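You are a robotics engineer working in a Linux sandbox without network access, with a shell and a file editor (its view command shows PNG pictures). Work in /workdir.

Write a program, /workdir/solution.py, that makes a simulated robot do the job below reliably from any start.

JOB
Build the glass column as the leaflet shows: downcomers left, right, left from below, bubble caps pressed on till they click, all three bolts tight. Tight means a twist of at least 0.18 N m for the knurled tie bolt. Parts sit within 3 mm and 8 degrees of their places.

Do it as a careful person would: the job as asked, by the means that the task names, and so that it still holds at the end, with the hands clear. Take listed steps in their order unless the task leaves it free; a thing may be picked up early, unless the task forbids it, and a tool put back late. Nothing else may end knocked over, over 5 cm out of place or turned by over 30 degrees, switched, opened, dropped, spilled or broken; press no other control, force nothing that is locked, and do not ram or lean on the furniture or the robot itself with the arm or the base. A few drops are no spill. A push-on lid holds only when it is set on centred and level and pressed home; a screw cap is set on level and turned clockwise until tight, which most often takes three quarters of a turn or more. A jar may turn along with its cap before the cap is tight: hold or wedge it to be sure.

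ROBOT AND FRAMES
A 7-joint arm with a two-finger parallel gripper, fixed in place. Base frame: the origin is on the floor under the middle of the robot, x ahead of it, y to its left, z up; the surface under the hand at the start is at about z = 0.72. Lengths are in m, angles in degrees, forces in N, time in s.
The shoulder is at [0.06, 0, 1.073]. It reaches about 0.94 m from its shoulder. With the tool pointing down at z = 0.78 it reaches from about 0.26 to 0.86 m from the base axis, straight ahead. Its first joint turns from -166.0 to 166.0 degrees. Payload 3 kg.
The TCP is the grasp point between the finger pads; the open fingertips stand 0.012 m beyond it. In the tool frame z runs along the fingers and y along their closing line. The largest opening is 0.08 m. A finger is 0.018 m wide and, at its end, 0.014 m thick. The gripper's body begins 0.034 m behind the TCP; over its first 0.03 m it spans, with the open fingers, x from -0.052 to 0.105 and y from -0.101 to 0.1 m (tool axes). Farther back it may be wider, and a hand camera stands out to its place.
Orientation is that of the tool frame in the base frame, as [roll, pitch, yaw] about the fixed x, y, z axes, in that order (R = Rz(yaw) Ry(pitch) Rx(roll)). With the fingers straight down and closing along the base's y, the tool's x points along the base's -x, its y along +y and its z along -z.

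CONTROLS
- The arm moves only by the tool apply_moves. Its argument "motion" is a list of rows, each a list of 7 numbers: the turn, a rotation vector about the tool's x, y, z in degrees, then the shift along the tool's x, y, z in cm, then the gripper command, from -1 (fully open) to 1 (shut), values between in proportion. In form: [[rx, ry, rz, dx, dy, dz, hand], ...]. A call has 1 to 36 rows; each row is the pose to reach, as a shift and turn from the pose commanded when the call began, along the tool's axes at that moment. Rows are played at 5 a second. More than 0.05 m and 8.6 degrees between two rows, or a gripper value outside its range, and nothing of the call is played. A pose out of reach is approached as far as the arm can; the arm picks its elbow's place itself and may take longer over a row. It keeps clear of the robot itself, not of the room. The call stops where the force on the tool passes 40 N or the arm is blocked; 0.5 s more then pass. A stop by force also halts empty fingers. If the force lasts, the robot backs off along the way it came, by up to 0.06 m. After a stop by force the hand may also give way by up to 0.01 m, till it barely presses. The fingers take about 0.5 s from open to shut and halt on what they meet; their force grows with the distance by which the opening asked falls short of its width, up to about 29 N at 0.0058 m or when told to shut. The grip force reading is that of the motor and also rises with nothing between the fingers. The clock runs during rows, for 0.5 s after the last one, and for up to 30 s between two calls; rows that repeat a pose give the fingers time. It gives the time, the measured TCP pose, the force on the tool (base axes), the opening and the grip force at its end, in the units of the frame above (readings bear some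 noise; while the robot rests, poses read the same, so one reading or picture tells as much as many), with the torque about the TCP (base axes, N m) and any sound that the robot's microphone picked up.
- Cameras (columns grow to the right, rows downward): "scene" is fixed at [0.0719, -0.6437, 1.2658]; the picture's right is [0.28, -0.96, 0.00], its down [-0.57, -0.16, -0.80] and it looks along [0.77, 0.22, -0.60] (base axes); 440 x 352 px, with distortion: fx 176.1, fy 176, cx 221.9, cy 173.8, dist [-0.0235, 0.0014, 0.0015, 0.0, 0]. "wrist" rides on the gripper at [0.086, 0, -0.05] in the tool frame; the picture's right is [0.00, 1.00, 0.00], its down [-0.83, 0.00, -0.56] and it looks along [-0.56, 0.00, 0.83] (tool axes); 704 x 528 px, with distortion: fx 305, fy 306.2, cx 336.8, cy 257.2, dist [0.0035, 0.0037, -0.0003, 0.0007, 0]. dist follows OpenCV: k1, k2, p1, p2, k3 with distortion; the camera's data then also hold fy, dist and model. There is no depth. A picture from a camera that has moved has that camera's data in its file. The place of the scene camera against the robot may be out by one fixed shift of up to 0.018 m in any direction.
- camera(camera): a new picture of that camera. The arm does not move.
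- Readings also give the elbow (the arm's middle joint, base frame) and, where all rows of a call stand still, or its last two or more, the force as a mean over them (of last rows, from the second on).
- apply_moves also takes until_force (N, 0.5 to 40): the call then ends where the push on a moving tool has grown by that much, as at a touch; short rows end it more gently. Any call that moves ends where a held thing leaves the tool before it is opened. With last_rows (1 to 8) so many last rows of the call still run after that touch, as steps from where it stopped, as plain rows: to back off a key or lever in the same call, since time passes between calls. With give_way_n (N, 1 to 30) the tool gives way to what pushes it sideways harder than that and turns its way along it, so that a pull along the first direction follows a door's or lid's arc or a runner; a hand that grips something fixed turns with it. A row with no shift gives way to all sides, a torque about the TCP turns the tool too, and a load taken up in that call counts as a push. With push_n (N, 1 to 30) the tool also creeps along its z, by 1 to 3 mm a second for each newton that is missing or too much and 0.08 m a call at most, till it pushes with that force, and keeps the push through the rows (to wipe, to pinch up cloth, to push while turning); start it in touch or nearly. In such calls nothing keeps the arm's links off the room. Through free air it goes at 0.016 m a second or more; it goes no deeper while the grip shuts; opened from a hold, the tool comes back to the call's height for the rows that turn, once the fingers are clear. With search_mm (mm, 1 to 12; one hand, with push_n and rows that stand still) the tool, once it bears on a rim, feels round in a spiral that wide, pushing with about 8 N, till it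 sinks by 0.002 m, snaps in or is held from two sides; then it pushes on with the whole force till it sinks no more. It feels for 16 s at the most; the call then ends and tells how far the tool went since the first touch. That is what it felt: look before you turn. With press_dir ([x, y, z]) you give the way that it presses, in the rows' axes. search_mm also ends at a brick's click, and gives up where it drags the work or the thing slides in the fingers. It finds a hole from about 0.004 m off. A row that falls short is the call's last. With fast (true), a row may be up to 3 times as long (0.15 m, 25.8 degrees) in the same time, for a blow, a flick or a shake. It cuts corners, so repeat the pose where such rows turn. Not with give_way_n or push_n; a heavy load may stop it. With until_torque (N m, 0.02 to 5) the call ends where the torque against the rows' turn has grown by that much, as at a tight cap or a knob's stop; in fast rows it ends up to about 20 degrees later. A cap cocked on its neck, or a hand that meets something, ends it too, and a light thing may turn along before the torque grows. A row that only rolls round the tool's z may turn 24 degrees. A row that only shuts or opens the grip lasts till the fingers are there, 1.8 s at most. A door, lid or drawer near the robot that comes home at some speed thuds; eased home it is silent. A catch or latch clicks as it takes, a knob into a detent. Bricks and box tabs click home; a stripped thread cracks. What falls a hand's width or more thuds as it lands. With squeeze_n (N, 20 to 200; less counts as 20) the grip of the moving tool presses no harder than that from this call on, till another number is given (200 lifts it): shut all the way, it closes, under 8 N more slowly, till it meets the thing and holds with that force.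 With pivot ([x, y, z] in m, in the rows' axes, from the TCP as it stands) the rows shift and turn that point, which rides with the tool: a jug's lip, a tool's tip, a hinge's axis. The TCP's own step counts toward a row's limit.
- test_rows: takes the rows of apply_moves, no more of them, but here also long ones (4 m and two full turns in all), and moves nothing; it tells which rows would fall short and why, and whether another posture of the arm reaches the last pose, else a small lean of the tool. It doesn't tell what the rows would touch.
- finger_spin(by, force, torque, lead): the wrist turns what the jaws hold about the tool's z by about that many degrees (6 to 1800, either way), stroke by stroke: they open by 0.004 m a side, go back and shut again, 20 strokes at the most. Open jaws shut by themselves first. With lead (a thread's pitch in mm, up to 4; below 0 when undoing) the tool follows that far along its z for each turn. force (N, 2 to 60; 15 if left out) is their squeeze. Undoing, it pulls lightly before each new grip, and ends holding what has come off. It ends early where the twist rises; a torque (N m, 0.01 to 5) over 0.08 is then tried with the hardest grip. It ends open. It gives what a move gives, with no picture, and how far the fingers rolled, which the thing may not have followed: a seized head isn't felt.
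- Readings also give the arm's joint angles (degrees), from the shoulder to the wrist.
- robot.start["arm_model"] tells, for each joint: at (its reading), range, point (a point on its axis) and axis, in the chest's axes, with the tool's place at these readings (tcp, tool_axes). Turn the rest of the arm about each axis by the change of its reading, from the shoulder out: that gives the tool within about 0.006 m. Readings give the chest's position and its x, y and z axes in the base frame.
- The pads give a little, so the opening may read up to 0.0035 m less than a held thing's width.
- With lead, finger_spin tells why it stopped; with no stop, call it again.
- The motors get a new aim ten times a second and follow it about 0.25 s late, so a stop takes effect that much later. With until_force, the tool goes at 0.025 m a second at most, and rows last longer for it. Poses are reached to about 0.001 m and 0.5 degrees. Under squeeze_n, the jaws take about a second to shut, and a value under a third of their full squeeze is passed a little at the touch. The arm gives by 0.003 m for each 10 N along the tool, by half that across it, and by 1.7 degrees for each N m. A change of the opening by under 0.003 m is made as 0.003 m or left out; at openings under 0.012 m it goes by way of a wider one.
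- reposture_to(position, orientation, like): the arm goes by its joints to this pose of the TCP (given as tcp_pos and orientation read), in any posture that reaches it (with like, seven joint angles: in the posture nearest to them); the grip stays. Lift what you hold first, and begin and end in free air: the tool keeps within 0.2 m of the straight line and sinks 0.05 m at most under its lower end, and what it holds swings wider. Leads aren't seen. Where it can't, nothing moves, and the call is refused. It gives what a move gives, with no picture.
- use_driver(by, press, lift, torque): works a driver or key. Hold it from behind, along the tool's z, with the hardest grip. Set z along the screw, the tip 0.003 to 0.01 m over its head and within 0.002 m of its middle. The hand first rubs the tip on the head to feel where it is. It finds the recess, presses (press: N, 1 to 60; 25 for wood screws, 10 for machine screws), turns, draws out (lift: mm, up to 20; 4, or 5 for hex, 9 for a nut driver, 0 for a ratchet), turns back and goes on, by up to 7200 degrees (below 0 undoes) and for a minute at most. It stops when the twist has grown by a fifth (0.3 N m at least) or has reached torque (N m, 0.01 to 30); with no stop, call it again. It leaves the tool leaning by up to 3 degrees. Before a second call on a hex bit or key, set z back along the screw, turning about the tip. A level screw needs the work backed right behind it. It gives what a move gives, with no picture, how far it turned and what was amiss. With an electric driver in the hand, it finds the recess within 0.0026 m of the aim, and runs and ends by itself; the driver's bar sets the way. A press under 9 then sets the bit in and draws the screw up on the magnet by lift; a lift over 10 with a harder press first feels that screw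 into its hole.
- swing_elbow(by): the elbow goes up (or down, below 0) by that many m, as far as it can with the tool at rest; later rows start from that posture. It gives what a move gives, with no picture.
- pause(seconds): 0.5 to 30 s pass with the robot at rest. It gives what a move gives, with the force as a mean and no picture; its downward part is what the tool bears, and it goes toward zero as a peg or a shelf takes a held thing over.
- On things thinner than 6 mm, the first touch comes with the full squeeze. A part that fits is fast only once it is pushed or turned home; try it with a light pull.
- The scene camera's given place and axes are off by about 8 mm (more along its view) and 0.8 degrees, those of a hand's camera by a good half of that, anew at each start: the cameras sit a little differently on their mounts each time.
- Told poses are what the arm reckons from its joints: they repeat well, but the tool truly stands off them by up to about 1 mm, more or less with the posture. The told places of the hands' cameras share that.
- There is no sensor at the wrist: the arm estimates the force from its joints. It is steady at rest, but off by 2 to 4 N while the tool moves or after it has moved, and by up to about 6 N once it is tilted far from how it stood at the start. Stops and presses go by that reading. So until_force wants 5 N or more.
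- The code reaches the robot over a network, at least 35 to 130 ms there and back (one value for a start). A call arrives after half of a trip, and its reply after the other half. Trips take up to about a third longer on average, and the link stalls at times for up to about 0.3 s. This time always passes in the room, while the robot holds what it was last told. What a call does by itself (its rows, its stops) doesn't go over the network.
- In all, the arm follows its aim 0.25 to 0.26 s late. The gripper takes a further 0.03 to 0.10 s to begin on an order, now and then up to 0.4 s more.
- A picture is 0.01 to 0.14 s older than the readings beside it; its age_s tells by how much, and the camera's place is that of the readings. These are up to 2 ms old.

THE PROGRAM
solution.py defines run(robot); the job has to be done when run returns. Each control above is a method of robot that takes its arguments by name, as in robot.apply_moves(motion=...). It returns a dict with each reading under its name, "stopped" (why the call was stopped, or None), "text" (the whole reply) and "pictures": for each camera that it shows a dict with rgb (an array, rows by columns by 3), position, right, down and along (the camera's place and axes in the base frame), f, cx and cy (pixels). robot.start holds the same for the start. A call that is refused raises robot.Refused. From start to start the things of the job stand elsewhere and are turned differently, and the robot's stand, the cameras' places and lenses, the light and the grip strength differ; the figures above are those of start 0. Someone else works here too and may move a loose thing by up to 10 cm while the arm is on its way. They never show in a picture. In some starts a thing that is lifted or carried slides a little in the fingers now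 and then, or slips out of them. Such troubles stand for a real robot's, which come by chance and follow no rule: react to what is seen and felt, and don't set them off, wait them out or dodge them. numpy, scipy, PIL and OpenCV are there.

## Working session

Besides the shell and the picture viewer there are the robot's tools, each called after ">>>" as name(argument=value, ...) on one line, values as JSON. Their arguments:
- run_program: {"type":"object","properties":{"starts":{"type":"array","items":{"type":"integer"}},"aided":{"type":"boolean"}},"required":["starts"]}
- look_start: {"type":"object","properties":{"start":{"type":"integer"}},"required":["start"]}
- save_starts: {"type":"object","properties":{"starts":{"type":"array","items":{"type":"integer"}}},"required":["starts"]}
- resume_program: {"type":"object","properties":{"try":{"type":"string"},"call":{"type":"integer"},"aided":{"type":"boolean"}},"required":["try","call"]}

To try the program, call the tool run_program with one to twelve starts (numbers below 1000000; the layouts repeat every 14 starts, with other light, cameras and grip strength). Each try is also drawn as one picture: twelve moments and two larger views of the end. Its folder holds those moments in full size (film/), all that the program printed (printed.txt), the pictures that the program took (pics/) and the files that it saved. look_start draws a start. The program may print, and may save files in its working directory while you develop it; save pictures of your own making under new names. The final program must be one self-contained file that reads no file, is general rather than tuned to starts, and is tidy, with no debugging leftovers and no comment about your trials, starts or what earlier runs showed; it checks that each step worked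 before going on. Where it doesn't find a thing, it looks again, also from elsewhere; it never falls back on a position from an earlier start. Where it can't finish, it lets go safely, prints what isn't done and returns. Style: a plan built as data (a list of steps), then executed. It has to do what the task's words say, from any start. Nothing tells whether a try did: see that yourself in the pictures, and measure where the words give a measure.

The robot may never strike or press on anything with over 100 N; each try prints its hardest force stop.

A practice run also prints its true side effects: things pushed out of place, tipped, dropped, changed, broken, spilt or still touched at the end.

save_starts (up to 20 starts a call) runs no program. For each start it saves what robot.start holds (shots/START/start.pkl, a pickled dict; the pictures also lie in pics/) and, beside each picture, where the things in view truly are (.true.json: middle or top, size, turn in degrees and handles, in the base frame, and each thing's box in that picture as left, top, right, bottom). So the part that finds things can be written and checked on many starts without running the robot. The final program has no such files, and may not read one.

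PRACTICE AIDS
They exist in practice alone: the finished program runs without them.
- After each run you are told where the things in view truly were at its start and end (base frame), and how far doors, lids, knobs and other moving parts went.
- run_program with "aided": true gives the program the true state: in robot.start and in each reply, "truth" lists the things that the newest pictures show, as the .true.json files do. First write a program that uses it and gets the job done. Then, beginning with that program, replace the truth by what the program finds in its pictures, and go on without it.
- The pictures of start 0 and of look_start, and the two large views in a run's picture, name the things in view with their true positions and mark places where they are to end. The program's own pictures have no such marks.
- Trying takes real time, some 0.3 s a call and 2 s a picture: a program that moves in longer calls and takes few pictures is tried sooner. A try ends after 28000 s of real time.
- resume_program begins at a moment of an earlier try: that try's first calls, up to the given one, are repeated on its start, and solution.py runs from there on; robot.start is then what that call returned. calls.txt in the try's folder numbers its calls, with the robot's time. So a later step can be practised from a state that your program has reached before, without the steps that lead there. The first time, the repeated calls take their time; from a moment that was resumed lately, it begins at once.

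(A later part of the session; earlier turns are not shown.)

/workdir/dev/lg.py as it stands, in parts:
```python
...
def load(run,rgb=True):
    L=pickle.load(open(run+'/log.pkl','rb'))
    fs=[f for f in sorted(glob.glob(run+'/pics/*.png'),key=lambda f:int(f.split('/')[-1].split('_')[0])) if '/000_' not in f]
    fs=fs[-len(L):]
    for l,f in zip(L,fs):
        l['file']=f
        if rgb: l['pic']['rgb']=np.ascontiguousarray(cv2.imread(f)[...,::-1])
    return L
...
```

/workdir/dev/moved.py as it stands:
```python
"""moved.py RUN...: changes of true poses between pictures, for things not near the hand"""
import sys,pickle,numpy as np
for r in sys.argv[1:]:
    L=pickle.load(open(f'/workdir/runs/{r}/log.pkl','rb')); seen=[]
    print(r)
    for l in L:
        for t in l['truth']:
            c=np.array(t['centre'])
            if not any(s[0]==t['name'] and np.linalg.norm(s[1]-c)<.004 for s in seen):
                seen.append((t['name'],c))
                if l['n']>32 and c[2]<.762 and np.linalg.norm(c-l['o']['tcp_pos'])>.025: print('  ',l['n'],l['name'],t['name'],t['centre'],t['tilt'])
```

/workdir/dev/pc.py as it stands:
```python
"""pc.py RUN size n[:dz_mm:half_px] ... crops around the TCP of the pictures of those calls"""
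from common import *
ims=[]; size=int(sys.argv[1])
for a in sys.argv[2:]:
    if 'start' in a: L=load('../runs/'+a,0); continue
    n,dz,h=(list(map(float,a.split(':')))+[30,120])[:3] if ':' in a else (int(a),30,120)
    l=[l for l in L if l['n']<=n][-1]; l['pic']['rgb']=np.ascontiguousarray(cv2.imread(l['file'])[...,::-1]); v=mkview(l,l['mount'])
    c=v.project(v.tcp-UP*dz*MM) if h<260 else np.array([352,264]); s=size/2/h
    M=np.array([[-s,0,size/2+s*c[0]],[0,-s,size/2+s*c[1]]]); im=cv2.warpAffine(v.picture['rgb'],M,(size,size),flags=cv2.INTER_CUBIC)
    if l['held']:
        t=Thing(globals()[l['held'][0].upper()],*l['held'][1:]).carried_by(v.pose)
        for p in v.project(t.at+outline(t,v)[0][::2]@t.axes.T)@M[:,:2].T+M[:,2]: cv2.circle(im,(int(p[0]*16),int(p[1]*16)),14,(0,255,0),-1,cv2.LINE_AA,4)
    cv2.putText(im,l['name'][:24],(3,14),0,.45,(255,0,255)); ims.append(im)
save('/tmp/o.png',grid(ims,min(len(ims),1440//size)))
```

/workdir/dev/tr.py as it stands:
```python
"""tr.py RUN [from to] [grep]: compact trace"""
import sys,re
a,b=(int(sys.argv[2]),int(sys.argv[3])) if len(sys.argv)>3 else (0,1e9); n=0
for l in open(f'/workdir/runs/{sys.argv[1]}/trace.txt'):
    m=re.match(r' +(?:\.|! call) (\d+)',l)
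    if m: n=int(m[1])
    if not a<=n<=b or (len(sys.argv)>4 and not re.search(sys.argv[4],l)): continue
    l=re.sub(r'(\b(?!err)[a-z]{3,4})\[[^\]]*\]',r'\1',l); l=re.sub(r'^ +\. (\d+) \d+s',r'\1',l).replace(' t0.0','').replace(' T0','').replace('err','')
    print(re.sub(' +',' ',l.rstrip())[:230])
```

>>> run_program(starts=[28,29,30,31,32,33,34,35,36,37,38,39], aided=true)

```text
start 28: the program ran to its end; ended at 1038 s after 673 calls; force stops 0; side effects: none; picture: runs/019_start28/film.png
truly, at the start (base frame, m): sight glass middle [0.933, -0.145, 0.749], turned -14.0 degrees; bubble plate middle [0.778, -0.311, 0.75], turned 45.0 degrees; brass downcomer middle [0.444, -0.414, 0.748], turned -86.0 degrees; sight glass middle [0.845, -0.237, 0.749], turned -135.0 degrees; bubble plate middle [0.714, -0.248, 0.75], turned -135.0 degrees; brass downcomer middle [0.389, -0.453, 0.75], turned -135.0 degrees; sight glass middle [0.841, -0.054, 0.749], turned -159.0 degrees; bubble plate middle [0.65, -0.184, 0.75], turned 45.0 degrees; brass downcomer middle [0.35, -0.492, 0.75], turned -135.0 degrees; sight glass middle [0.765, -0.115, 0.749], turned -105.0 degrees; three-lobed head flange middle [0.327, -0.589, 0.757], turned -135.0 degrees; dial thermometer middle [0.348, -0.358, 0.736], turned 160.0 degrees; bubble cap middle [0.51, -0.47, 0.741], turned -129.0 degrees; bubble cap middle [0.431, -0.495, 0.741], turned -135.0 degrees; bubble cap middle [0.413, -0.611, 0.741], turned 65.0 degrees; knurled tie bolt middle [0.544, -0.545, 0.821], turned -135.0 degrees
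truly, at the end (base frame, m): sight glass middle [0.565, -0.34, 0.88], turned -136.0 degrees; sight glass middle [0.565, -0.34, 0.769], turned -151.0 degrees; sight glass middle [0.566, -0.341, 0.843], turned 140.0 degrees; sight glass middle [0.566, -0.34, 0.806], turned -123.0 degrees; three-lobed head flange middle [0.575, -0.349, 0.91], turned -135.0 degrees; dial thermometer middle [0.565, -0.339, 0.927], turned -132.0 degrees; knurled tie bolt middle [0.602, -0.376, 0.828], turned -144.0 degrees; knurled tie bolt middle [0.579, -0.289, 0.828], turned -99.0 degrees; knurled tie bolt middle [0.515, -0.353, 0.828], turned -157.0 degrees; column foot middle [0.569, -0.343, 0.744], turned -135.0 degrees; column kit board middle [0.587, -0.361, 0.748], turned -135.0 degrees; column leaflet middle [0.952, -0.382, 0.853], turned -136.0 degrees
  the thermometer does not sit as it should
the column is built

start 29: the program ran to its end; ended at 452 s after 284 calls; force stops 0; side effects: none; picture: runs/019_start29/film.png
truly, at the start (base frame, m): sight glass middle [0.769, 0.495, 0.749], turned 77.0 degrees; bubble plate middle [0.77, 0.28, 0.75], turned 90.0 degrees; brass downcomer middle [0.595, -0.04, 0.75], turned -90.0 degrees; sight glass middle [0.765, 0.38, 0.749], turned -90.0 degrees; bubble plate middle [0.68, 0.28, 0.75], turned -90.0 degrees; brass downcomer middle [0.595, -0.095, 0.75], turned -90.0 degrees; sight glass middle [0.654, 0.527, 0.749], turned 134.0 degrees; bubble plate middle [0.59, 0.28, 0.75], turned 90.0 degrees; brass downcomer middle [0.595, -0.15, 0.75], turned -90.0 degrees; sight glass middle [0.64, 0.424, 0.749], turned -154.0 degrees; three-lobed head flange middle [0.648, -0.235, 0.757], turned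 -90.0 degrees; dial thermometer middle [0.812, 0.043, 0.751], turned -88.0 degrees; bubble cap middle [0.749, -0.011, 0.741], turned -17.0 degrees; bubble cap middle [0.64, -0.094, 0.741], turned -168.0 degrees; bubble cap middle [0.738, -0.177, 0.741], turned -37.0 degrees; knurled tie bolt middle [0.77, -0.05, 0.821], turned -90.0 degrees
truly, at the end (base frame, m): sight glass middle [0.768, 0.493, 0.749], turned 77.0 degrees; bubble plate middle [0.767, 0.278, 0.75], turned 89.0 degrees; brass downcomer middle [0.637, 0.127, 0.789], turned -60.0 degrees; sight glass middle [0.637, 0.109, 0.769], turned -105.0 degrees; bubble plate middle [0.637, 0.109, 0.792], turned 90.0 degrees; sight glass middle [0.654, 0.526, 0.749], turned 133.0 degrees; bubble plate middle [0.588, 0.279, 0.75], turned 90.0 degrees; sight glass middle [0.639, 0.423, 0.749], turned -154.0 degrees; three-lobed head flange middle [0.642, -0.236, 0.757], turned -90.0 degrees; dial thermometer middle [0.807, 0.04, 0.751], turned -89.0 degrees; bubble cap middle [0.5, 0.111, 0.729], turned -75.0 degrees; bubble cap middle [0.634, -0.095, 0.741], turned -168.0 degrees; knurled tie bolt middle [0.766, -0.052, 0.821], turned -8.0 degrees; column foot middle [0.641, 0.109, 0.744], turned -90.0 degrees; column kit board middle [0.666, 0.109, 0.748], turned -91.0 degrees
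   ! call 61 stopped in row 4: the held thing left the tool; the commanded pose is now the measured one {} [0.6808, 0.279, 0.7914] [0.2, -0.4, 0.5] 0.0
  the arm was stopped on its way
  the cap does not go into its place
  the cap does not go into its place
  the fingers met something above the cap
  the fingers met something above the cap
  the fingers met something above the cap
  the fingers met something above the cap
not done: fit cap 1, fit glass 2, fit plate 2, fit downcomer 2, fit cap 2, fit glass 3, fit plate 3,

start 30: the program ran to its end; ended at 976 s after 660 calls; force stops 0; side effects: none; picture: runs/019_start30/film.png
truly, at the start (base frame, m): sight glass middle [0.904, -0.207, 0.749], turned -37.0 degrees; bubble plate middle [0.742, -0.346, 0.75], turned 45.0 degrees; brass downcomer middle [0.392, -0.449, 0.75], turned -135.0 degrees; sight glass middle [0.825, -0.284, 0.749], turned -114.0 degrees; bubble plate middle [0.679, -0.283, 0.75], turned -135.0 degrees; brass downcomer middle [0.354, -0.488, 0.75], turned -135.0 degrees; sight glass middle [0.785, -0.092, 0.749], turned -75.0 degrees; bubble plate middle [0.615, -0.219, 0.75], turned 45.0 degrees; brass downcomer middle [0.315, -0.527, 0.75], turned -135.0 degrees; sight glass middle [0.739, -0.202, 0.749], turned -135.0 degrees; three-lobed head flange middle [0.292, -0.624, 0.757], turned -135.0 degrees; dial thermometer middle [0.676, -0.158, 0.751], turned -51.0 degrees; bubble cap middle [0.435, -0.491, 0.741], turned -135.0 degrees; bubble cap middle [0.396, -0.53, 0.741], turned -135.0 degrees; bubble cap middle [0.357, -0.569, 0.741], turned -135.0 degrees; knurled tie bolt middle [0.509, -0.58, 0.821], turned -135.0 degrees
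truly, at the end (base frame, m): sight glass middle [0.53, -0.374, 0.806], turned -69.0 degrees; sight glass middle [0.53, -0.375, 0.843], turned -107.0 degrees; sight glass middle [0.53, -0.374, 0.769], turned -151.0 degrees; three-lobed head flange middle [0.539, -0.383, 0.91], turned -136.0 degrees; dial thermometer middle [0.53, -0.374, 0.927], turned -131.0 degrees; knurled tie bolt middle [0.566, -0.411, 0.828], turned -162.0 degrees; knurled tie bolt middle [0.543, -0.324, 0.828], turned -82.0 degrees; knurled tie bolt middle [0.479, -0.387, 0.828], turned -126.0 degrees; column foot middle [0.533, -0.378, 0.744], turned -136.0 degrees; column kit board middle [0.551, -0.396, 0.748], turned -135.0 degrees; column leaflet middle [0.944, -0.392, 0.853], turned -135.0 degrees
the column is built

start 31: the program ran to its end; ended at 1022 s after 683 calls; force stops 0; side effects: none; picture: runs/019_start31/film.png
truly, at the start (base frame, m): sight glass middle [0.79, 0.495, 0.749], turned 127.0 degrees; bubble plate middle [0.77, 0.28, 0.75], turned 90.0 degrees; brass downcomer middle [0.595, -0.04, 0.75], turned -90.0 degrees; sight glass middle [0.765, 0.38, 0.749], turned -90.0 degrees; bubble plate middle [0.68, 0.28, 0.75], turned -90.0 degrees; brass downcomer middle [0.599, -0.081, 0.75], turned 13.0 degrees; sight glass middle [0.674, 0.518, 0.749], turned 71.0 degrees; bubble plate middle [0.59, 0.28, 0.75], turned 90.0 degrees; brass downcomer middle [0.595, -0.15, 0.75], turned -90.0 degrees; sight glass middle [0.624, 0.407, 0.749], turned 131.0 degrees; three-lobed head flange middle [0.648, -0.235, 0.757], turned -90.0 degrees; dial thermometer middle [0.709, -0.115, 0.751], turned -138.0 degrees; bubble cap middle [0.629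, -0.033, 0.741], turned 24.0 degrees; bubble cap middle [0.655, -0.095, 0.741], turned -90.0 degrees; bubble cap middle [0.655, -0.15, 0.741], turned -90.0 degrees; knurled tie bolt middle [0.77, -0.05, 0.821], turned -90.0 degrees
truly, at the end (base frame, m): sight glass middle [0.641, 0.109, 0.806], turned -73.0 degrees; bubble plate middle [0.641, 0.109, 0.792], turned 92.0 degrees; sight glass middle [0.64, 0.109, 0.843], turned 102.0 degrees; bubble plate middle [0.64, 0.109, 0.829], turned -89.0 degrees; sight glass middle [0.64, 0.11, 0.769], turned 115.0 degrees; three-lobed head flange middle [0.653, 0.11, 0.91], turned -90.0 degrees; dial thermometer middle [0.64, 0.109, 0.927], turned -87.0 degrees; knurled tie bolt middle [0.692, 0.11, 0.828], turned -128.0 degrees; knurled tie bolt middle [0.614, 0.155, 0.828], turned -44.0 degrees; knurled tie bolt middle [0.614, 0.065, 0.828], turned -75.0 degrees; column foot middle [0.645, 0.11, 0.744], turned -90.0 degrees; column kit board middle [0.67, 0.11, 0.748], turned -90.0 degrees; column leaflet middle [0.945, 0.39, 0.853], turned -90.0 degrees
the column is built

start 32: the program ran to its end; ended at 1012 s after 678 calls; force stops 0; side effects: none; picture: runs/019_start32/film.png
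truly, at the start (base frame, m): sight glass middle [0.742, 0.518, 0.749], turned -44.0 degrees; bubble plate middle [0.77, 0.28, 0.75], turned 90.0 degrees; brass downcomer middle [0.613, 0.0, 0.748], turned 178.0 degrees; sight glass middle [0.765, 0.38, 0.749], turned -90.0 degrees; bubble plate middle [0.68, 0.28, 0.75], turned -90.0 degrees; brass downcomer middle [0.595, -0.095, 0.75], turned -90.0 degrees; sight glass middle [0.639, 0.478, 0.749], turned 125.0 degrees; bubble plate middle [0.59, 0.28, 0.75], turned 90.0 degrees; brass downcomer middle [0.595, -0.15, 0.75], turned -90.0 degrees; sight glass middle [0.685, 0.384, 0.749], turned 83.0 degrees; three-lobed head flange middle [0.648, -0.235, 0.757], turned -90.0 degrees; dial thermometer middle [0.53, 0.029, 0.751], turned 16.0 degrees; bubble cap middle [0.707, -0.011, 0.741], turned -80.0 degrees; bubble cap middle [0.655, -0.095, 0.741], turned -90.0 degrees; bubble cap middle [0.655, -0.15, 0.741], turned -90.0 degrees; knurled tie bolt middle [0.77, -0.05, 0.821], turned -90.0 degrees
truly, at the end (base frame, m): sight glass middle [0.64, 0.111, 0.88], turned -16.0 degrees; bubble plate middle [0.64, 0.111, 0.866], turned 88.0 degrees; sight glass middle [0.64, 0.11, 0.806], turned -75.0 degrees; bubble plate middle [0.64, 0.11, 0.792], turned 89.0 degrees; sight glass middle [0.64, 0.111, 0.843], turned 124.0 degrees; bubble plate middle [0.64, 0.111, 0.829], turned -91.0 degrees; sight glass middle [0.64, 0.11, 0.769], turned 69.0 degrees; three-lobed head flange middle [0.653, 0.111, 0.91], turned -90.0 degrees; dial thermometer middle [0.64, 0.111, 0.927], turned -87.0 degrees; knurled tie bolt middle [0.692, 0.11, 0.828], turned -146.0 degrees; knurled tie bolt middle [0.614, 0.155,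 0.828], turned -54.0 degrees; knurled tie bolt middle [0.614, 0.065, 0.828], turned -84.0 degrees; column foot middle [0.645, 0.11, 0.744], turned -90.0 degrees; column kit board middle [0.67, 0.11, 0.748], turned -90.0 degrees
the column is built

start 33: the program ran to its end; ended at 1096 s after 716 calls; force stops 0; side effects: none; picture: runs/019_start33/film.png
truly, at the start (base frame, m): sight glass middle [0.796, 0.472, 0.749], turned 0.0 degrees; bubble plate middle [0.77, 0.28, 0.75], turned 90.0 degrees; brass downcomer middle [0.595, -0.04, 0.75], turned -90.0 degrees; sight glass middle [0.765, 0.38, 0.749], turned -90.0 degrees; bubble plate middle [0.68, 0.28, 0.75], turned -90.0 degrees; brass downcomer middle [0.595, -0.095, 0.75], turned -90.0 degrees; sight glass middle [0.682, 0.485, 0.749], turned -55.0 degrees; bubble plate middle [0.59, 0.28, 0.75], turned 90.0 degrees; brass downcomer middle [0.595, -0.15, 0.75], turned -90.0 degrees; sight glass middle [0.611, 0.365, 0.749], turned 73.0 degrees; three-lobed head flange middle [0.648, -0.235, 0.757], turned -90.0 degrees; dial thermometer middle [0.804, 0.059, 0.751], turned -66.0 degrees; bubble cap middle [0.716, -0.008, 0.741], turned 49.0 degrees; bubble cap middle [0.627, -0.092, 0.741], turned -77.0 degrees; bubble cap middle [0.655, -0.15, 0.741], turned -90.0 degrees; knurled tie bolt middle [0.77, -0.05, 0.821], turned -90.0 degrees
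truly, at the end (base frame, m): sight glass middle [0.64, 0.109, 0.88], turned -85.0 degrees; bubble plate middle [0.64, 0.109, 0.866], turned 89.0 degrees; sight glass middle [0.64, 0.11, 0.769], turned -105.0 degrees; bubble plate middle [0.64, 0.11, 0.792], turned 90.0 degrees; sight glass middle [0.64, 0.109, 0.843], turned -101.0 degrees; bubble plate middle [0.64, 0.109, 0.829], turned -90.0 degrees; sight glass middle [0.641, 0.109, 0.806], turned 137.0 degrees; three-lobed head flange middle [0.653, 0.109, 0.91], turned -91.0 degrees; dial thermometer middle [0.64, 0.109, 0.927], turned -87.0 degrees; knurled tie bolt middle [0.692, 0.109, 0.828], turned -128.0 degrees; knurled tie bolt middle [0.614, 0.155, 0.828], turned -45.0 degrees; knurled tie bolt middle [0.613, 0.065, 0.828], turned -73.0 degrees; column foot middle [0.645, 0.11, 0.744], turned -90.0 degrees; column kit board middle [0.67, 0.11, 0.748], turned -90.0 degrees
  the glass is no longer where it was
  the bolt is no longer where it was
the column is built

start 34: the program ran to its end; ended at 155 s after 97 calls; force stops 5, the hardest at 52 N; side effects: none; picture: runs/019_start34/film.png
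truly, at the start (base frame, m): sight glass middle [0.806, -0.276, 0.749], turned -135.0 degrees; bubble plate middle [0.672, -0.417, 0.75], turned 45.0 degrees; brass downcomer middle [0.322, -0.52, 0.75], turned -135.0 degrees; sight glass middle [0.748, -0.359, 0.749], turned -137.0 degrees; bubble plate middle [0.608, -0.354, 0.75], turned -135.0 degrees; brass downcomer middle [0.283, -0.559, 0.75], turned -135.0 degrees; sight glass middle [0.733, -0.172, 0.749], turned 176.0 degrees; bubble plate middle [0.544, -0.29, 0.75], turned 45.0 degrees; brass downcomer middle [0.244, -0.598, 0.75], turned -135.0 degrees; sight glass middle [0.642, -0.256, 0.749], turned 108.0 degrees; three-lobed head flange middle [0.221, -0.695, 0.757], turned -135.0 degrees; dial thermometer middle [0.504, -0.609, 0.751], turned 27.0 degrees; bubble cap middle [0.424, -0.586, 0.741], turned 85.0 degrees; bubble cap middle [0.325, -0.601, 0.741], turned -135.0 degrees; bubble cap middle [0.282, -0.622, 0.741], turned -78.0 degrees; knurled tie bolt middle [0.438, -0.651, 0.821], turned -135.0 degrees
truly, at the end (base frame, m): sight glass middle [0.806, -0.276, 0.749], turned -135.0 degrees; bubble plate middle [0.672, -0.417, 0.75], turned 45.0 degrees; sight glass middle [0.748, -0.359, 0.749], turned -137.0 degrees; bubble plate middle [0.46, -0.446, 0.792], turned 45.0 degrees; sight glass middle [0.733, -0.172, 0.749], turned 176.0 degrees; bubble plate middle [0.544, -0.29, 0.75], turned 45.0 degrees; sight glass middle [0.459, -0.445, 0.769], turned 93.0 degrees; three-lobed head flange middle [0.221, -0.695, 0.757], turned -135.0 degrees; dial thermometer middle [0.504, -0.609, 0.751], turned 27.0 degrees; bubble cap middle [0.424, -0.586, 0.741], turned 85.0 degrees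; bubble cap middle [0.325, -0.601, 0.741], turned -135.0 degrees; bubble cap middle [0.282, -0.622, 0.741], turned -78.0 degrees; knurled tie bolt middle [0.437, -0.65, 0.821], turned -149.0 degrees; knurled tie bolt middle [0.378, -0.711, 0.821], turned -135.0 degrees; knurled tie bolt middle [0.318, -0.771, 0.821], turned -135.0 degrees; column kit board middle [0.481, -0.467, 0.748], turned -135.0 degrees
   ! call 92 stopped in row 18: the force on the tool passed its limit at 52 N (the readings are from after the stop); the commanded pose is now the measured on
  the arm was stopped on its way
   ! call 93 stopped in row 5: the force on the tool passed its limit at 40 N (the readings are from after the stop); the commanded pose is now the measured one
  the arm was stopped on its way
   ! call 94 stopped in row 5: the force on the tool passed its limit at 46 N (the readings are from after the stop); the commanded pose is now the measured one
  the arm was stopped on its way
   ! call 95 stopped in row 5: the force on the tool passed its limit at 50 N (the readings are from after the stop); the commanded pose is now the measured one
  the arm was stopped on its way
   ! call 96 stopped in row 5: the force on the tool passed its limit at 44 N (the readings are from after the stop); the commanded pose is now the measured one
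  the arm was stopped on its way
not done: fit cap 1, fit glass 2, fit plate 2, fit downcomer 2, fit cap 2, fit glass 3, fit plate 3,

start 35: the program ran to its end; ended at 1280 s after 794 calls; force stops 0; side effects: none; picture: runs/019_start35/film.png
truly, at the start (base frame, m): sight glass middle [0.753, 0.518, 0.749], turned 17.0 degrees; bubble plate middle [0.77, 0.28, 0.75], turned 90.0 degrees; brass downcomer middle [0.595, -0.04, 0.75], turned -90.0 degrees; sight glass middle [0.776, 0.373, 0.749], turned 28.0 degrees; bubble plate middle [0.68, 0.28, 0.75], turned -90.0 degrees; brass downcomer middle [0.595, -0.095, 0.75], turned -90.0 degrees; sight glass middle [0.631, 0.49, 0.749], turned -16.0 degrees; bubble plate middle [0.59, 0.28, 0.75], turned 90.0 degrees; brass downcomer middle [0.595, -0.15, 0.75], turned -90.0 degrees; sight glass middle [0.674, 0.386, 0.749], turned -36.0 degrees; three-lobed head flange middle [0.648, -0.235, 0.757], turned -90.0 degrees; dial thermometer middle [0.802, 0.113, 0.752], turned -3.0 degrees; bubble cap middle [0.626, -0.055, 0.741], turned -92.0 degrees; bubble cap middle [0.655, -0.095, 0.741], turned -90.0 degrees; bubble cap middle [0.655, -0.15, 0.741], turned -90.0 degrees; knurled tie bolt middle [0.77, -0.05, 0.821], turned -90.0 degrees
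truly, at the end (base frame, m): sight glass middle [0.639, 0.111, 0.88], turned -64.0 degrees; sight glass middle [0.64, 0.111, 0.806], turned 12.0 degrees; bubble plate middle [0.64, 0.111, 0.792], turned 90.0 degrees; sight glass middle [0.64, 0.111, 0.843], turned 60.0 degrees; bubble plate middle [0.64, 0.111, 0.829], turned -90.0 degrees; sight glass middle [0.64, 0.111, 0.769], turned -57.0 degrees; three-lobed head flange middle [0.653, 0.111, 0.91], turned -90.0 degrees; dial thermometer middle [0.64, 0.111, 0.927], turned -88.0 degrees; knurled tie bolt middle [0.614, 0.155, 0.828], turned -49.0 degrees; knurled tie bolt middle [0.692, 0.11, 0.828], turned -99.0 degrees; knurled tie bolt middle [0.614, 0.065, 0.828], turned -78.0 degrees; column foot middle [0.645, 0.11, 0.744], turned -90.0 degrees; column kit board middle [0.67, 0.11, 0.748], turned -90.0 degrees
  no plate is to be seen
  no plate is to be seen
  the bolt is no longer where it was
  no thermometer is to be seen
the column is built

start 36: the program ran to its end; ended at 1030 s after 683 calls; force stops 0; side effects: none; picture: runs/019_start36/film.png
truly, at the start (base frame, m): sight glass middle [0.806, -0.276, 0.749], turned -135.0 degrees; bubble plate middle [0.672, -0.417, 0.75], turned 45.0 degrees; brass downcomer middle [0.322, -0.52, 0.75], turned -135.0 degrees; sight glass middle [0.739, -0.343, 0.749], turned -135.0 degrees; bubble plate middle [0.608, -0.354, 0.75], turned -135.0 degrees; brass downcomer middle [0.283, -0.559, 0.75], turned -135.0 degrees; sight glass middle [0.73, -0.182, 0.749], turned 35.0 degrees; bubble plate middle [0.544, -0.29, 0.75], turned 45.0 degrees; brass downcomer middle [0.244, -0.598, 0.75], turned -135.0 degrees;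 sight glass middle [0.637, -0.248, 0.749], turned 7.0 degrees; three-lobed head flange middle [0.221, -0.695, 0.757], turned -135.0 degrees; dial thermometer middle [0.573, -0.512, 0.751], turned 47.0 degrees; bubble cap middle [0.372, -0.547, 0.741], turned -47.0 degrees; bubble cap middle [0.325, -0.601, 0.741], turned -135.0 degrees; bubble cap middle [0.279, -0.614, 0.741], turned 69.0 degrees; knurled tie bolt middle [0.438, -0.651, 0.821], turned -135.0 degrees
truly, at the end (base frame, m): sight glass middle [0.46, -0.446, 0.806], turned -166.0 degrees; sight glass middle [0.46, -0.445, 0.843], turned -41.0 degrees; sight glass middle [0.46, -0.446, 0.769], turned -8.0 degrees; three-lobed head flange middle [0.469, -0.455, 0.91], turned -136.0 degrees; dial thermometer middle [0.46, -0.445, 0.927], turned -132.0 degrees; knurled tie bolt middle [0.496, -0.482, 0.828], turned -134.0 degrees; knurled tie bolt middle [0.473, -0.395, 0.828], turned -123.0 degrees; knurled tie bolt middle [0.409, -0.459, 0.828], turned -103.0 degrees; column foot middle [0.463, -0.449, 0.744], turned -135.0 degrees; column kit board middle [0.481, -0.467, 0.748], turned -135.0 degrees
  the fingers did not close on the cap
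the column is built

start 37: the program ran to its end; ended at 341 s after 259 calls; force stops 0; side effects: none; picture: runs/019_start37/film.png
truly, at the start (base frame, m): sight glass middle [0.872, -0.262, 0.746], turned 35.0 degrees; bubble plate middle [0.672, -0.417, 0.75], turned 45.0 degrees; brass downcomer middle [0.364, -0.501, 0.748], turned 170.0 degrees; sight glass middle [0.739, -0.343, 0.749], turned -135.0 degrees; bubble plate middle [0.608, -0.354, 0.75], turned -135.0 degrees; brass downcomer middle [0.283, -0.559, 0.75], turned -135.0 degrees; sight glass middle [0.752, -0.161, 0.749], turned -76.0 degrees; bubble plate middle [0.544, -0.29, 0.75], turned 45.0 degrees; brass downcomer middle [0.244, -0.598, 0.75], turned -135.0 degrees; sight glass middle [0.668, -0.272, 0.749], turned -135.0 degrees; three-lobed head flange middle [0.221, -0.695, 0.757], turned -135.0 degrees; dial thermometer middle [0.576, -0.576, 0.751], turned 156.0 degrees; bubble cap middle [0.364, -0.562, 0.741], turned -135.0 degrees; bubble cap middle [0.325, -0.601, 0.741], turned -135.0 degrees; bubble cap middle [0.286, -0.64, 0.741], turned -135.0 degrees; knurled tie bolt middle [0.438, -0.651, 0.821], turned -135.0 degrees
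truly, at the end (base frame, m): sight glass middle [0.873, -0.272, 0.745], turned 48.0 degrees; bubble plate middle [0.666, -0.432, 0.75], turned 45.0 degrees; brass downcomer middle [0.468, -0.448, 0.789], turned -175.0 degrees; sight glass middle [0.733, -0.359, 0.749], turned -135.0 degrees; bubble plate middle [0.454, -0.46, 0.792], turned 43.0 degrees; sight glass middle [0.747, -0.176, 0.749], turned -77.0 degrees; bubble plate middle [0.539, -0.304, 0.75], turned 45.0 degrees; sight glass middle [0.454, -0.46, 0.769], turned -151.0 degrees; three-lobed head flange middle [0.214, -0.708, 0.757], turned -135.0 degrees; dial thermometer middle [0.569, -0.59, 0.751], turned 156.0 degrees; bubble cap middle [0.361, -0.346, 0.729], turned 134.0 degrees; bubble cap middle [0.318, -0.614, 0.741], turned -135.0 degrees; bubble cap middle [0.279, -0.653, 0.741], turned -135.0 degrees; knurled tie bolt middle [0.431, -0.667, 0.821], turned -133.0 degrees; knurled tie bolt middle [0.37, -0.725, 0.821], turned -135.0 degrees; knurled tie bolt middle [0.309, -0.785, 0.821], turned -135.0 degrees
  the cap does not go into its place
  the cap does not go into its place
  the cap does not go into its place
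  the cap does not go into its place
  the cap does not go into its place
not done: fit cap 1, fit glass 2, fit plate 2, fit downcomer 2, fit cap 2, fit glass 3, fit plate 3,

start 38: the program ran to its end; ended at 966 s after 643 calls; force stops 0; side effects: none; picture: runs/019_start38/film.png
truly, at the start (base frame, m): sight glass middle [0.789, 0.501, 0.749], turned -177.0 degrees; bubble plate middle [0.77, 0.28, 0.75], turned 90.0 degrees; brass downcomer middle [0.595, -0.04, 0.75], turned -90.0 degrees; sight glass middle [0.765, 0.38, 0.749], turned -90.0 degrees; bubble plate middle [0.68, 0.28, 0.75], turned -90.0 degrees; brass downcomer middle [0.595, -0.095, 0.75], turned -90.0 degrees; sight glass middle [0.619, 0.471, 0.749], turned -109.0 degrees; bubble plate middle [0.59, 0.28, 0.75], turned 90.0 degrees; brass downcomer middle [0.595, -0.15, 0.75], turned -90.0 degrees; sight glass middle [0.647, 0.361, 0.749], turned -105.0 degrees; three-lobed head flange middle [0.648, -0.235, 0.757], turned -90.0 degrees; dial thermometer middle [0.806, 0.164, 0.751], turned -47.0 degrees; bubble cap middle [0.747, -0.007, 0.741], turned -103.0 degrees; bubble cap middle [0.655, -0.095, 0.741], turned -90.0 degrees; bubble cap middle [0.655, -0.15, 0.741], turned -90.0 degrees; knurled tie bolt middle [0.77, -0.05, 0.821], turned -90.0 degrees
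truly, at the end (base frame, m): sight glass middle [0.64, 0.11, 0.88], turned 63.0 degrees; bubble plate middle [0.64, 0.11, 0.866], turned 89.0 degrees; sight glass middle [0.641, 0.109, 0.806], turned -46.0 degrees; bubble plate middle [0.641, 0.11, 0.792], turned 88.0 degrees; sight glass middle [0.64, 0.11, 0.843], turned -140.0 degrees; bubble plate middle [0.64, 0.109, 0.829], turned -91.0 degrees; sight glass middle [0.641, 0.11, 0.769], turned -120.0 degrees; three-lobed head flange middle [0.653, 0.111, 0.91], turned -90.0 degrees; dial thermometer middle [0.641, 0.111, 0.927], turned -87.0 degrees; knurled tie bolt middle [0.692, 0.11, 0.828], turned -174.0 degrees; knurled tie bolt middle [0.614, 0.155, 0.828], turned -24.0 degrees; knurled tie bolt middle [0.614, 0.065, 0.828], turned -80.0 degrees; column foot middle [0.645, 0.11, 0.744], turned -90.0 degrees; column kit board middle [0.67, 0.11, 0.748], turned -90.0 degrees
the column is built

start 39: the program ran to its end; ended at 630 s after 399 calls; force stops 0; side effects: none; picture: runs/019_start39/film.png
truly, at the start (base frame, m): sight glass middle [0.782, 0.511, 0.749], turned -42.0 degrees; bubble plate middle [0.77, 0.28, 0.75], turned 90.0 degrees; brass downcomer middle [0.595, -0.04, 0.75], turned -90.0 degrees; sight glass middle [0.796, 0.367, 0.749], turned -172.0 degrees; bubble plate middle [0.68, 0.28, 0.75], turned -90.0 degrees; brass downcomer middle [0.595, -0.095, 0.75], turned -90.0 degrees; sight glass middle [0.658, 0.526, 0.749], turned 176.0 degrees; bubble plate middle [0.59, 0.28, 0.75], turned 90.0 degrees; brass downcomer middle [0.595, -0.15, 0.75], turned -90.0 degrees; sight glass middle [0.684, 0.364, 0.749], turned 11.0 degrees; three-lobed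 head flange middle [0.648, -0.235, 0.757], turned -90.0 degrees; dial thermometer middle [0.5, -0.062, 0.736], turned 95.0 degrees; bubble cap middle [0.637, -0.015, 0.741], turned -13.0 degrees; bubble cap middle [0.655, -0.095, 0.741], turned -90.0 degrees; bubble cap middle [0.655, -0.15, 0.741], turned -90.0 degrees; knurled tie bolt middle [0.77, -0.05, 0.821], turned -90.0 degrees
truly, at the end (base frame, m): sight glass middle [0.782, 0.511, 0.749], turned -42.0 degrees; bubble plate middle [0.64, 0.111, 0.866], turned 90.0 degrees; sight glass middle [0.64, 0.11, 0.806], turned -143.0 degrees; bubble plate middle [0.64, 0.11, 0.792], turned 90.0 degrees; brass downcomer middle [0.64, 0.092, 0.826], turned -59.0 degrees; sight glass middle [0.64, 0.111, 0.843], turned -139.0 degrees; bubble plate middle [0.64, 0.11, 0.829], turned -90.0 degrees; brass downcomer middle [0.64, 0.129, 0.863], turned -60.0 degrees; sight glass middle [0.64, 0.11, 0.769], turned -4.0 degrees; three-lobed head flange middle [0.648, -0.235, 0.757], turned -90.0 degrees; dial thermometer middle [0.5, -0.064, 0.736], turned 95.0 degrees; bubble cap middle [0.64, 0.111, 0.873], turned -31.0 degrees; knurled tie bolt middle [0.77, -0.05, 0.821], turned -90.0 degrees; knurled tie bolt middle [0.77, -0.135, 0.821], turned -90.0 degrees; knurled tie bolt middle [0.77, -0.22, 0.821], turned -90.0 degrees; column foot middle [0.645, 0.11, 0.744], turned -90.0 degrees
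   ! call 100 stopped in row 4: the held thing left the tool; the commanded pose is now the measured one {} [0.6361, -0.0142, 0.7738] [0.4, -0.1, 0.2] 0.0
  the arm was stopped on its way
  the hand can't get at the glass
  the hand can't get at the glass
  the hand can't get at the glass
  the hand can't get at the glass
  the hand can't get at the glass
not done: fit glass 4, fit flange, fit bolt 1, fit bolt 2, fit bolt 3, screw bolt 1 in, screw bolt 2
```

```bash
cd /workdir/dev; for r in 29 34 37; do echo == $r; python tr.py 019_start$r 85 200 | head -50; done
```

```text
== 29
86 survey 17 flan s96 t0.2 [-0.9,0.1,1.4] y-0/-90; plat s71 t2.6 [0.7,0.2,0.9] y-92/-91; plat s69 t1.7 [0.6,-0.0,1.0] y-94/90; plat s64 t2.2 [0.3,-0.6,0.3] y90/90; bolt s80 t1.6 [-3.4,-169.0,0.9] y0/-90; bolt s78 t1.7 [-76.1,454.9
90 examined plat s79 [0.7,0.6,-0.8] y-92/-91;
90 way 0.28 h118 l0 h-60 l-0
95 in hand plat s86 t0.2 [-0.1,-0.4,-0.0] y-92/-91; plat s83 t0.2 [-0.2,-0.3,-0.3] y-92/-91;
98 in hand plat s76 t0.1 [-0.5,0.5,-0.5] T1 y90/91; plat s76 t0.1 [-0.4,0.4,-0.7] T1 y90/91;
98 under foot s80;
99 lined up [ 0.02 -0.41 5.32]
100 lowered [ 0.28 0.37 -0.98] [-0.8 0.1 -1.1]
105 placed plat s74 [-0.5,-0.0,-0.3] y90/90; [ 0.49 -0.03 -0.5 ] 0.38
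fit downcomer 1
109 examined down s97 [-0.3,0.1,-0.2];
109 way 1.96 h60 l0 h90 l-0
114 in hand down s100 t0.1 [-0.4,0.5,-0.0]; down s100 t0.1 [-0.3,0.5,-0.4];
116 in hand down s100 t0.1 [0.1,0.5,0.2]; down s100 t0.1 [0.1,0.6,-0.1];
116 under foot s81 [-0.1,0.3,0.5] y-0/-90;
117 lined up [ 0.04 -0.3 5.24]
118 lowered [ 0.23 -0.34 -0.06] [1.7 0. 2.8]
123 placed down s91 [-0.5,-0.4,0.0]; [ 0.11 -0.39 0.29] -0.00
fit cap 1
127 examined cap s76 [-1.0,-0.1,-1.2];
127 way 5.81 h150 l-5 h90 l-5
132 in hand cap s73 t0.1 [-0.6,0.3,-1.3]; cap s11 t0.1 [-0.7,0.3,-2.4];
134 in hand cap s44 [-0.3,0.5,-0.8]; cap s7 [-0.3,0.5,-3.3];
134 under foot s79 [0.1,0.1,0.5] y-1/-90;
137 lined up [0.19 0.1 4.91]
138 lowered [ 0.49 0.4 12.91] [-1.1 -0.5 1.4]
140 in hand cap s47 [-0.3,1.4,-1.2]; cap s19 [-0.3,1.4,-2.5];
140 under foot s79 [0.0,0.3,0.5] y-1/-90;
141 lined up [0.49 0.2 4.31]
142 lowered [ 0.59 0.2 12.91] [-0.3 0.5 -0.6]
144 in hand cap s41 [-0.0,1.2,-1.4]; cap s18 [-0.0,1.2,-3.9];
144 under foot s78 [0.3,-0.0,0.5] y-1/-90;
145 lined up [-0.21 -1.2 5.01]
146 lowered [ 0.38 -0.11 12.69] [-0.5 -2.2 0.5]
148 in hand cap s41 [-0.4,0.7,-1.5]; cap s10 [-0.4,0.7,-2.8];
148 under foot s80 [0.1,0.1,0.5] y-1/-90;
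149 lined up [0.09 1.7 4.51]
150 lowered [ 0.39 0.4 12.92] [-0.6 -0.9 1.8]
 the cap does not go into its place
153 in hand cap s70 [-0.1,0.7,-1.7]; cap s21 [-0.1,0.7,-2.8];
153 under foot s81 [-0.1,-0.6,0.5] y-1/-90;
154 lined up [-0.03 0.13 5.24]
155 lowered [-0.13 0.13 4.74] [-1.3 1.7 -0.3]
157 in hand cap s70 [-0.1,0.5,-1.2]; cap s20 [-0.1,0.5,-2.5];
157 under foot s80 [-0.1,-0.8,0.5] y-1/-90;
158 lined up [-0.23 0.23 5.04]
159 lowered [-0.23 0.23 4.74] [ 0.3 -0.3 0.4]
161 in hand cap s70 [-0.1,0.8,-1.0]; cap s25 [-0.1,0.8,-2.2];
161 under foot s81 [-0.2,-0.5,0.5] y-1/-90;
162 lined up [-0.33 -1.47 4.84]
== 34
85 lined up [0.21 0.36 4.66]
86 lowered [-0.38 -0.23 0.26] [0.3 0.8 2.7]
91 placed down s92 [0.4,-0.0,-0.3]; [-0.05 -0.06 -0.05] -0.00
fit cap 1
 ! call 92 stopped in row 18: the force on the tool passed its limit at 52 N (the readings are from after the stop); the commanded pose is now the measured one {} [0.4841, -0.633, 0.8879] [-0.5, -0.1, 0.0] 0.0397
 the arm was stopped on its way
fit cap 1
 ! call 93 stopped in row 5: the force on the tool passed its limit at 40 N (the readings are from after the stop); the commanded pose is now the measured one {} [0.4771, -0.6386, 0.8757] [1.4, -0.3, 1.3] 0.0397
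 the arm was stopped on its way
fit cap 1
 ! call 94 stopped in row 5: the force on the tool passed its limit at 46 N (the readings are from after the stop); the commanded pose is now the measured one {} [0.4787, -0.6411, 0.8749] [-0.2, 0.1, 3.2] 0.0397
 the arm was stopped on its way
fit cap 1
 ! call 95 stopped in row 5: the force on the tool passed its limit at 50 N (the readings are from after the stop); the commanded pose is now the measured one {} [0.4785, -0.6431, 0.8752] [-0.3, 0.9, 5.1] 0.0397
 the arm was stopped on its way
fit cap 1
 ! call 96 stopped in row 5: the force on the tool passed its limit at 44 N (the readings are from after the stop); the commanded pose is now the measured one {} [0.4789, -0.6409, 0.8749] [0.1, 1.1, 6.0] 0.0397
 the arm was stopped on its way
not done: fit cap 1, fit glass 2, fit plate 2, fit downcomer 2, fit cap 2, fit glass 3, fit plate 3, fit downcomer 3, fit cap 3, fit glass 4, fit flange, fit bolt 1, fit bolt 2, fit bolt 3, screw bolt 1 in, screw bolt 2 in, screw 
== 37
85 in hand down s100 t0.3 [0.4,0.3,0.0]; down s37 t0.3 [0.3,0.3,-1.3];
85 under foot s81;
86 lined up [-0.14 -0.03 5.32]
87 lowered [-0.02 -0.13 -0.58] [-0.1 0.2 -0.3]
92 placed down s88 [0.1,-0.2,0.1]; [ 0.12 -0.27 -0.01] -0.00
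fit cap 1
96 examined cap s82 [0.3,0.4,-0.3];
96 way 4.67 h75 l-0 h45 l-0
101 in hand cap s73 t0.2 [0.6,-0.3,-0.4]; cap s34 t0.2 [0.6,-0.3,-1.4];
103 in hand cap s57 t0.1 [0.4,0.1,-0.4]; cap s17 t0.1 [0.4,0.1,-1.5];
103 under foot s6;
104 lined up [ 0.23 -0.15 5. ]
105 lowered [-0.29 -0.37 15.1 ] [-1.8 1.2 2. ]
107 in hand cap s59 t0.1 [0.3,0.3,-0.4]; cap s17 t0.1 [0.3,0.3,-1.5];
107 under foot s7;
108 lined up [ 0.23 -0.45 5.6 ]
109 lowered [ 0.11 -0.37 15.3 ] [-0.2 0. 1.2]
111 in hand cap s59 t0.1 [0.3,0.4,-0.5]; cap s20 t0.1 [0.3,0.4,-1.7];
111 under foot s6;
112 lined up [-1.37 -0.85 4.5 ]
113 lowered [ 0.23 -0.05 15.2 ] [0.3 0. 0. ]
115 in hand cap s57 t0.1 [0.2,0.5,-0.8]; cap s23 t0.1 [0.2,0.5,-1.9];
115 under foot s30;
116 lined up [1.33 1.15 5.4 ]
117 lowered [ 0.79 -0.19 15.2 ] [-0.1 0.2 1.3]
 the cap does not go into its place
120 in hand cap s73 t0.1 [-0.3,0.7,-0.1]; cap s26 t0.1 [-0.3,0.8,-1.2];
120 under foot s26 [8.0,13.2,0.5] y-45/-135;
121 lined up [ 0.08 -0.02 5.27]
122 lowered [ 0.46 0.46 -0.73] [ 0.9 1. -0.2]
fit cap 1
128 examined cap s79 [0.1,-0.4,-0.1];
128 way 4.18 h-30 l-0 h45 l-0
133 in hand cap s69 t0.3 [-0.2,-0.3,0.4]; cap s7 t0.3 [-0.2,-0.3,-2.4];
135 in hand cap s60 t0.3 [-0.5,-0.2,-0.3]; cap s13 t0.3 [-0.5,-0.3,-6.6];
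135 under foot s5;
136 lined up [0.17 0.08 5.28]
137 lowered [ 0.8 -0.09 15.38] [-1.1 0.4 -0.1]
139 in hand cap s55 t0.2 [-0.3,0.4,0.1]; cap s17 t0.2 [-0.3,0.4,-1.1];
139 under foot s7;
140 lined up [-0.13 0.18 4.78]
141 lowered [ 0.3 -0.49 15.28] [-0.5 -0.9 0.9]
143 in hand cap s58 t0.2 [0.3,0.3,-0.6]; cap s17 t0.2 [0.3,0.3,-3.2];
143 under foot s8;
145 lined up [-1.3 -1.38 5.09]
146 lowered [ 0.21 -0.76 15.28] [0.1 0.5 0.2]
148 in hand cap s55 t0.1 [0.4,-0.4,-0.1] T2; cap s14 t0.1 [0.4,-0.4,-2.8] T2;
148 under foot s6;
151 lined up [0.5 1.07 5.09]
152 lowered [ 0.08 -0.31 15.18] [0.4 0.7 0.5]
```

```bash
cd /workdir/dev; python moved.py 019_start29 019_start34 019_start37 019_start39 019_start33 019_start35 019_start36 019_start28; cat mv.py; python - <<E
import pickle,numpy as np
for r in (37,29):
  L=pickle.load(open(f'/workdir/runs/019_start{r}/log.pkl','rb')); last=None
  for l in L:
    t=[(t['name'][:12],t['centre'],t['yaw']) for t in l['truth'] if 'foot' in t['name'] or 'board' in t['name'] or ('plate' in t['name'] and t['centre'][2]>.78)]
    if t and t!=last and 90<l['n']<200: print(r,l['n'],l['name'],t); last=t
E
```

```text
019_start29
   134 134 in hand under lined up lowered three-lobed head flange [0.642, -0.236, 0.757] 0
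   134 134 in hand under lined up lowered dial thermometer [0.807, 0.04, 0.751] 0
   134 134 in hand under lined up lowered column foot [0.641, 0.109, 0.744] 0
   134 134 in hand under lined up lowered column kit board [0.666, 0.109, 0.748] 0
   174 174 brass downcomer [0.59, -0.096, 0.75] 0
   174 174 brass downcomer [0.589, -0.151, 0.75] 0
   174 174 bubble cap [0.5, 0.111, 0.729] 0
   174 174 bubble cap [0.634, -0.095, 0.741] 0
   174 174 bubble cap [0.732, -0.179, 0.741] 0
019_start34
019_start37
   94 94 sight glass [0.873, -0.272, 0.745] 16
   94 94 bubble plate [0.666, -0.432, 0.75] 0
   94 94 sight glass [0.733, -0.359, 0.749] 0
   94 94 sight glass [0.747, -0.176, 0.749] 0
   94 94 bubble plate [0.539, -0.304, 0.75] 0
   94 94 three-lobed head flange [0.214, -0.708, 0.757] 0
   94 94 dial thermometer [0.569, -0.59, 0.751] 0
   94 94 bubble cap [0.357, -0.576, 0.741] 0
   94 94 bubble cap [0.318, -0.614, 0.741] 0
   94 94 bubble cap [0.279, -0.653, 0.741] 0
   96 96 examined way brass downcomer [0.276, -0.571, 0.75] 0
   101 101 in hand brass downcomer [0.237, -0.61, 0.75] 0
   120 120 in hand under lined up lowered column foot [0.457, -0.463, 0.744] 0
   126 126 bubble cap [0.361, -0.346, 0.729] 0
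019_start39
019_start33
   38 38 sight glass [0.635, 0.41, 0.749] 0
   40 40 examined sight glass [0.64, 0.419, 0.749] 0
019_start35
019_start36
   103 103 bubble cap [0.418, -0.567, 0.741] 0
   126 126 examined way column kit board [0.481, -0.467, 0.748] 0
019_start28
import sys,pickle,numpy as np
for n,k,o in pickle.load(open(f'/workdir/runs/{sys.argv[1]}/moves.pkl','rb')):
    if int(sys.argv[2])<=n<=int(sys.argv[3]):
        m=k.pop('motion'); print(n,len(m),np.round(m[-1],2).tolist(),k or '',(np.array(o['tcp_pos'])*1000).round(1).tolist(),o['orientation'],'F',o['wrist_force'],'w',o['width'],(o['stopped'] or '')[11:40],o.get('heard',''),*([o['joint angles'],o['elbow']] if len(sys.argv)>4 else []))
37 92 92 placed [('bubble plate', [0.46, -0.446, 0.792], 45.0)]
37 94 94 [('bubble plate', [0.454, -0.46, 0.792], 44.0)]
37 120 120 in hand under lined up lowered [('bubble plate', [0.454, -0.46, 0.792], 44.0), ('column foot', [0.457, -0.463, 0.744], -135.0)]
37 126 126 [('bubble plate', [0.454, -0.46, 0.792], 44.0)]
37 128 128 examined way [('bubble plate', [0.454, -0.46, 0.792], 44.0), ('column foot', [0.457, -0.463, 0.744], -135.0)]
37 135 135 in hand under lined up lowered [('bubble plate', [0.454, -0.46, 0.792], 44.0)]
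37 155 155 in hand under lined up lowered [('bubble plate', [0.454, -0.46, 0.792], 44.0), ('column foot', [0.457, -0.463, 0.744], -135.0)]
37 161 161 [('bubble plate', [0.454, -0.46, 0.792], 44.0)]
37 163 163 examined way [('bubble plate', [0.454, -0.46, 0.792], 44.0), ('column foot', [0.457, -0.463, 0.744], -135.0)]
37 170 170 in hand under lined up lowered [('bubble plate', [0.454, -0.46, 0.792], 44.0)]
37 174 174 in hand under lined up lowered [('bubble plate', [0.454, -0.46, 0.792], 43.0)]
37 187 187 in hand under lined up lowered [('bubble plate', [0.454, -0.46, 0.792], 43.0), ('column foot', [0.457, -0.463, 0.744], -135.0)]
37 193 193 [('bubble plate', [0.454, -0.46, 0.792], 43.0)]
37 195 195 examined way [('bubble plate', [0.454, -0.46, 0.792], 43.0), ('column foot', [0.457, -0.463, 0.744], -135.0)]
29 95 95 in hand [('column foot', [0.645, 0.11, 0.744], -90.0), ('column kit b', [0.67, 0.11, 0.748], -90.0)]
29 98 98 in hand under lined up lowered [('bubble plate', [0.641, 0.11, 0.813], 91.0)]
29 103 103 [('bubble plate', [0.641, 0.11, 0.792], 90.0)]
29 116 116 in hand under lined up lowered [('bubble plate', [0.641, 0.11, 0.792], 90.0), ('column foot', [0.645, 0.11, 0.744], -90.0), ('column kit b', [0.67, 0.11, 0.748], -90.0)]
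29 125 125 [('bubble plate', [0.641, 0.11, 0.792], 90.0), ('column kit b', [0.67, 0.11, 0.748], -90.0)]
29 134 134 in hand under lined up lowered [('bubble plate', [0.637, 0.109, 0.792], 90.0), ('column foot', [0.641, 0.109, 0.744], -90.0), ('column kit b', [0.666, 0.109, 0.748], -91.0)]
29 174 174 [('bubble plate', [0.637, 0.109, 0.792], 90.0)]
29 178 178 [('bubble plate', [0.637, 0.109, 0.792], 90.0), ('column foot', [0.641, 0.109, 0.744], -90.0)]
29 185 185 [('bubble plate', [0.637, 0.109, 0.792], 90.0)]
29 197 197 examined way [('bubble plate', [0.637, 0.109, 0.792], 90.0), ('column foot', [0.641, 0.109, 0.744], -90.0), ('column kit b', [0.666, 0.109, 0.748], -91.0)]
```

```bash
cd /workdir/dev; python pc.py 360 019_start29 127:30:100 132:10:70 134:20:90 140:20:90 019_start37 92:30:150 96:30:264 101:30:264 103:30:150
```

```text
(no output)
```

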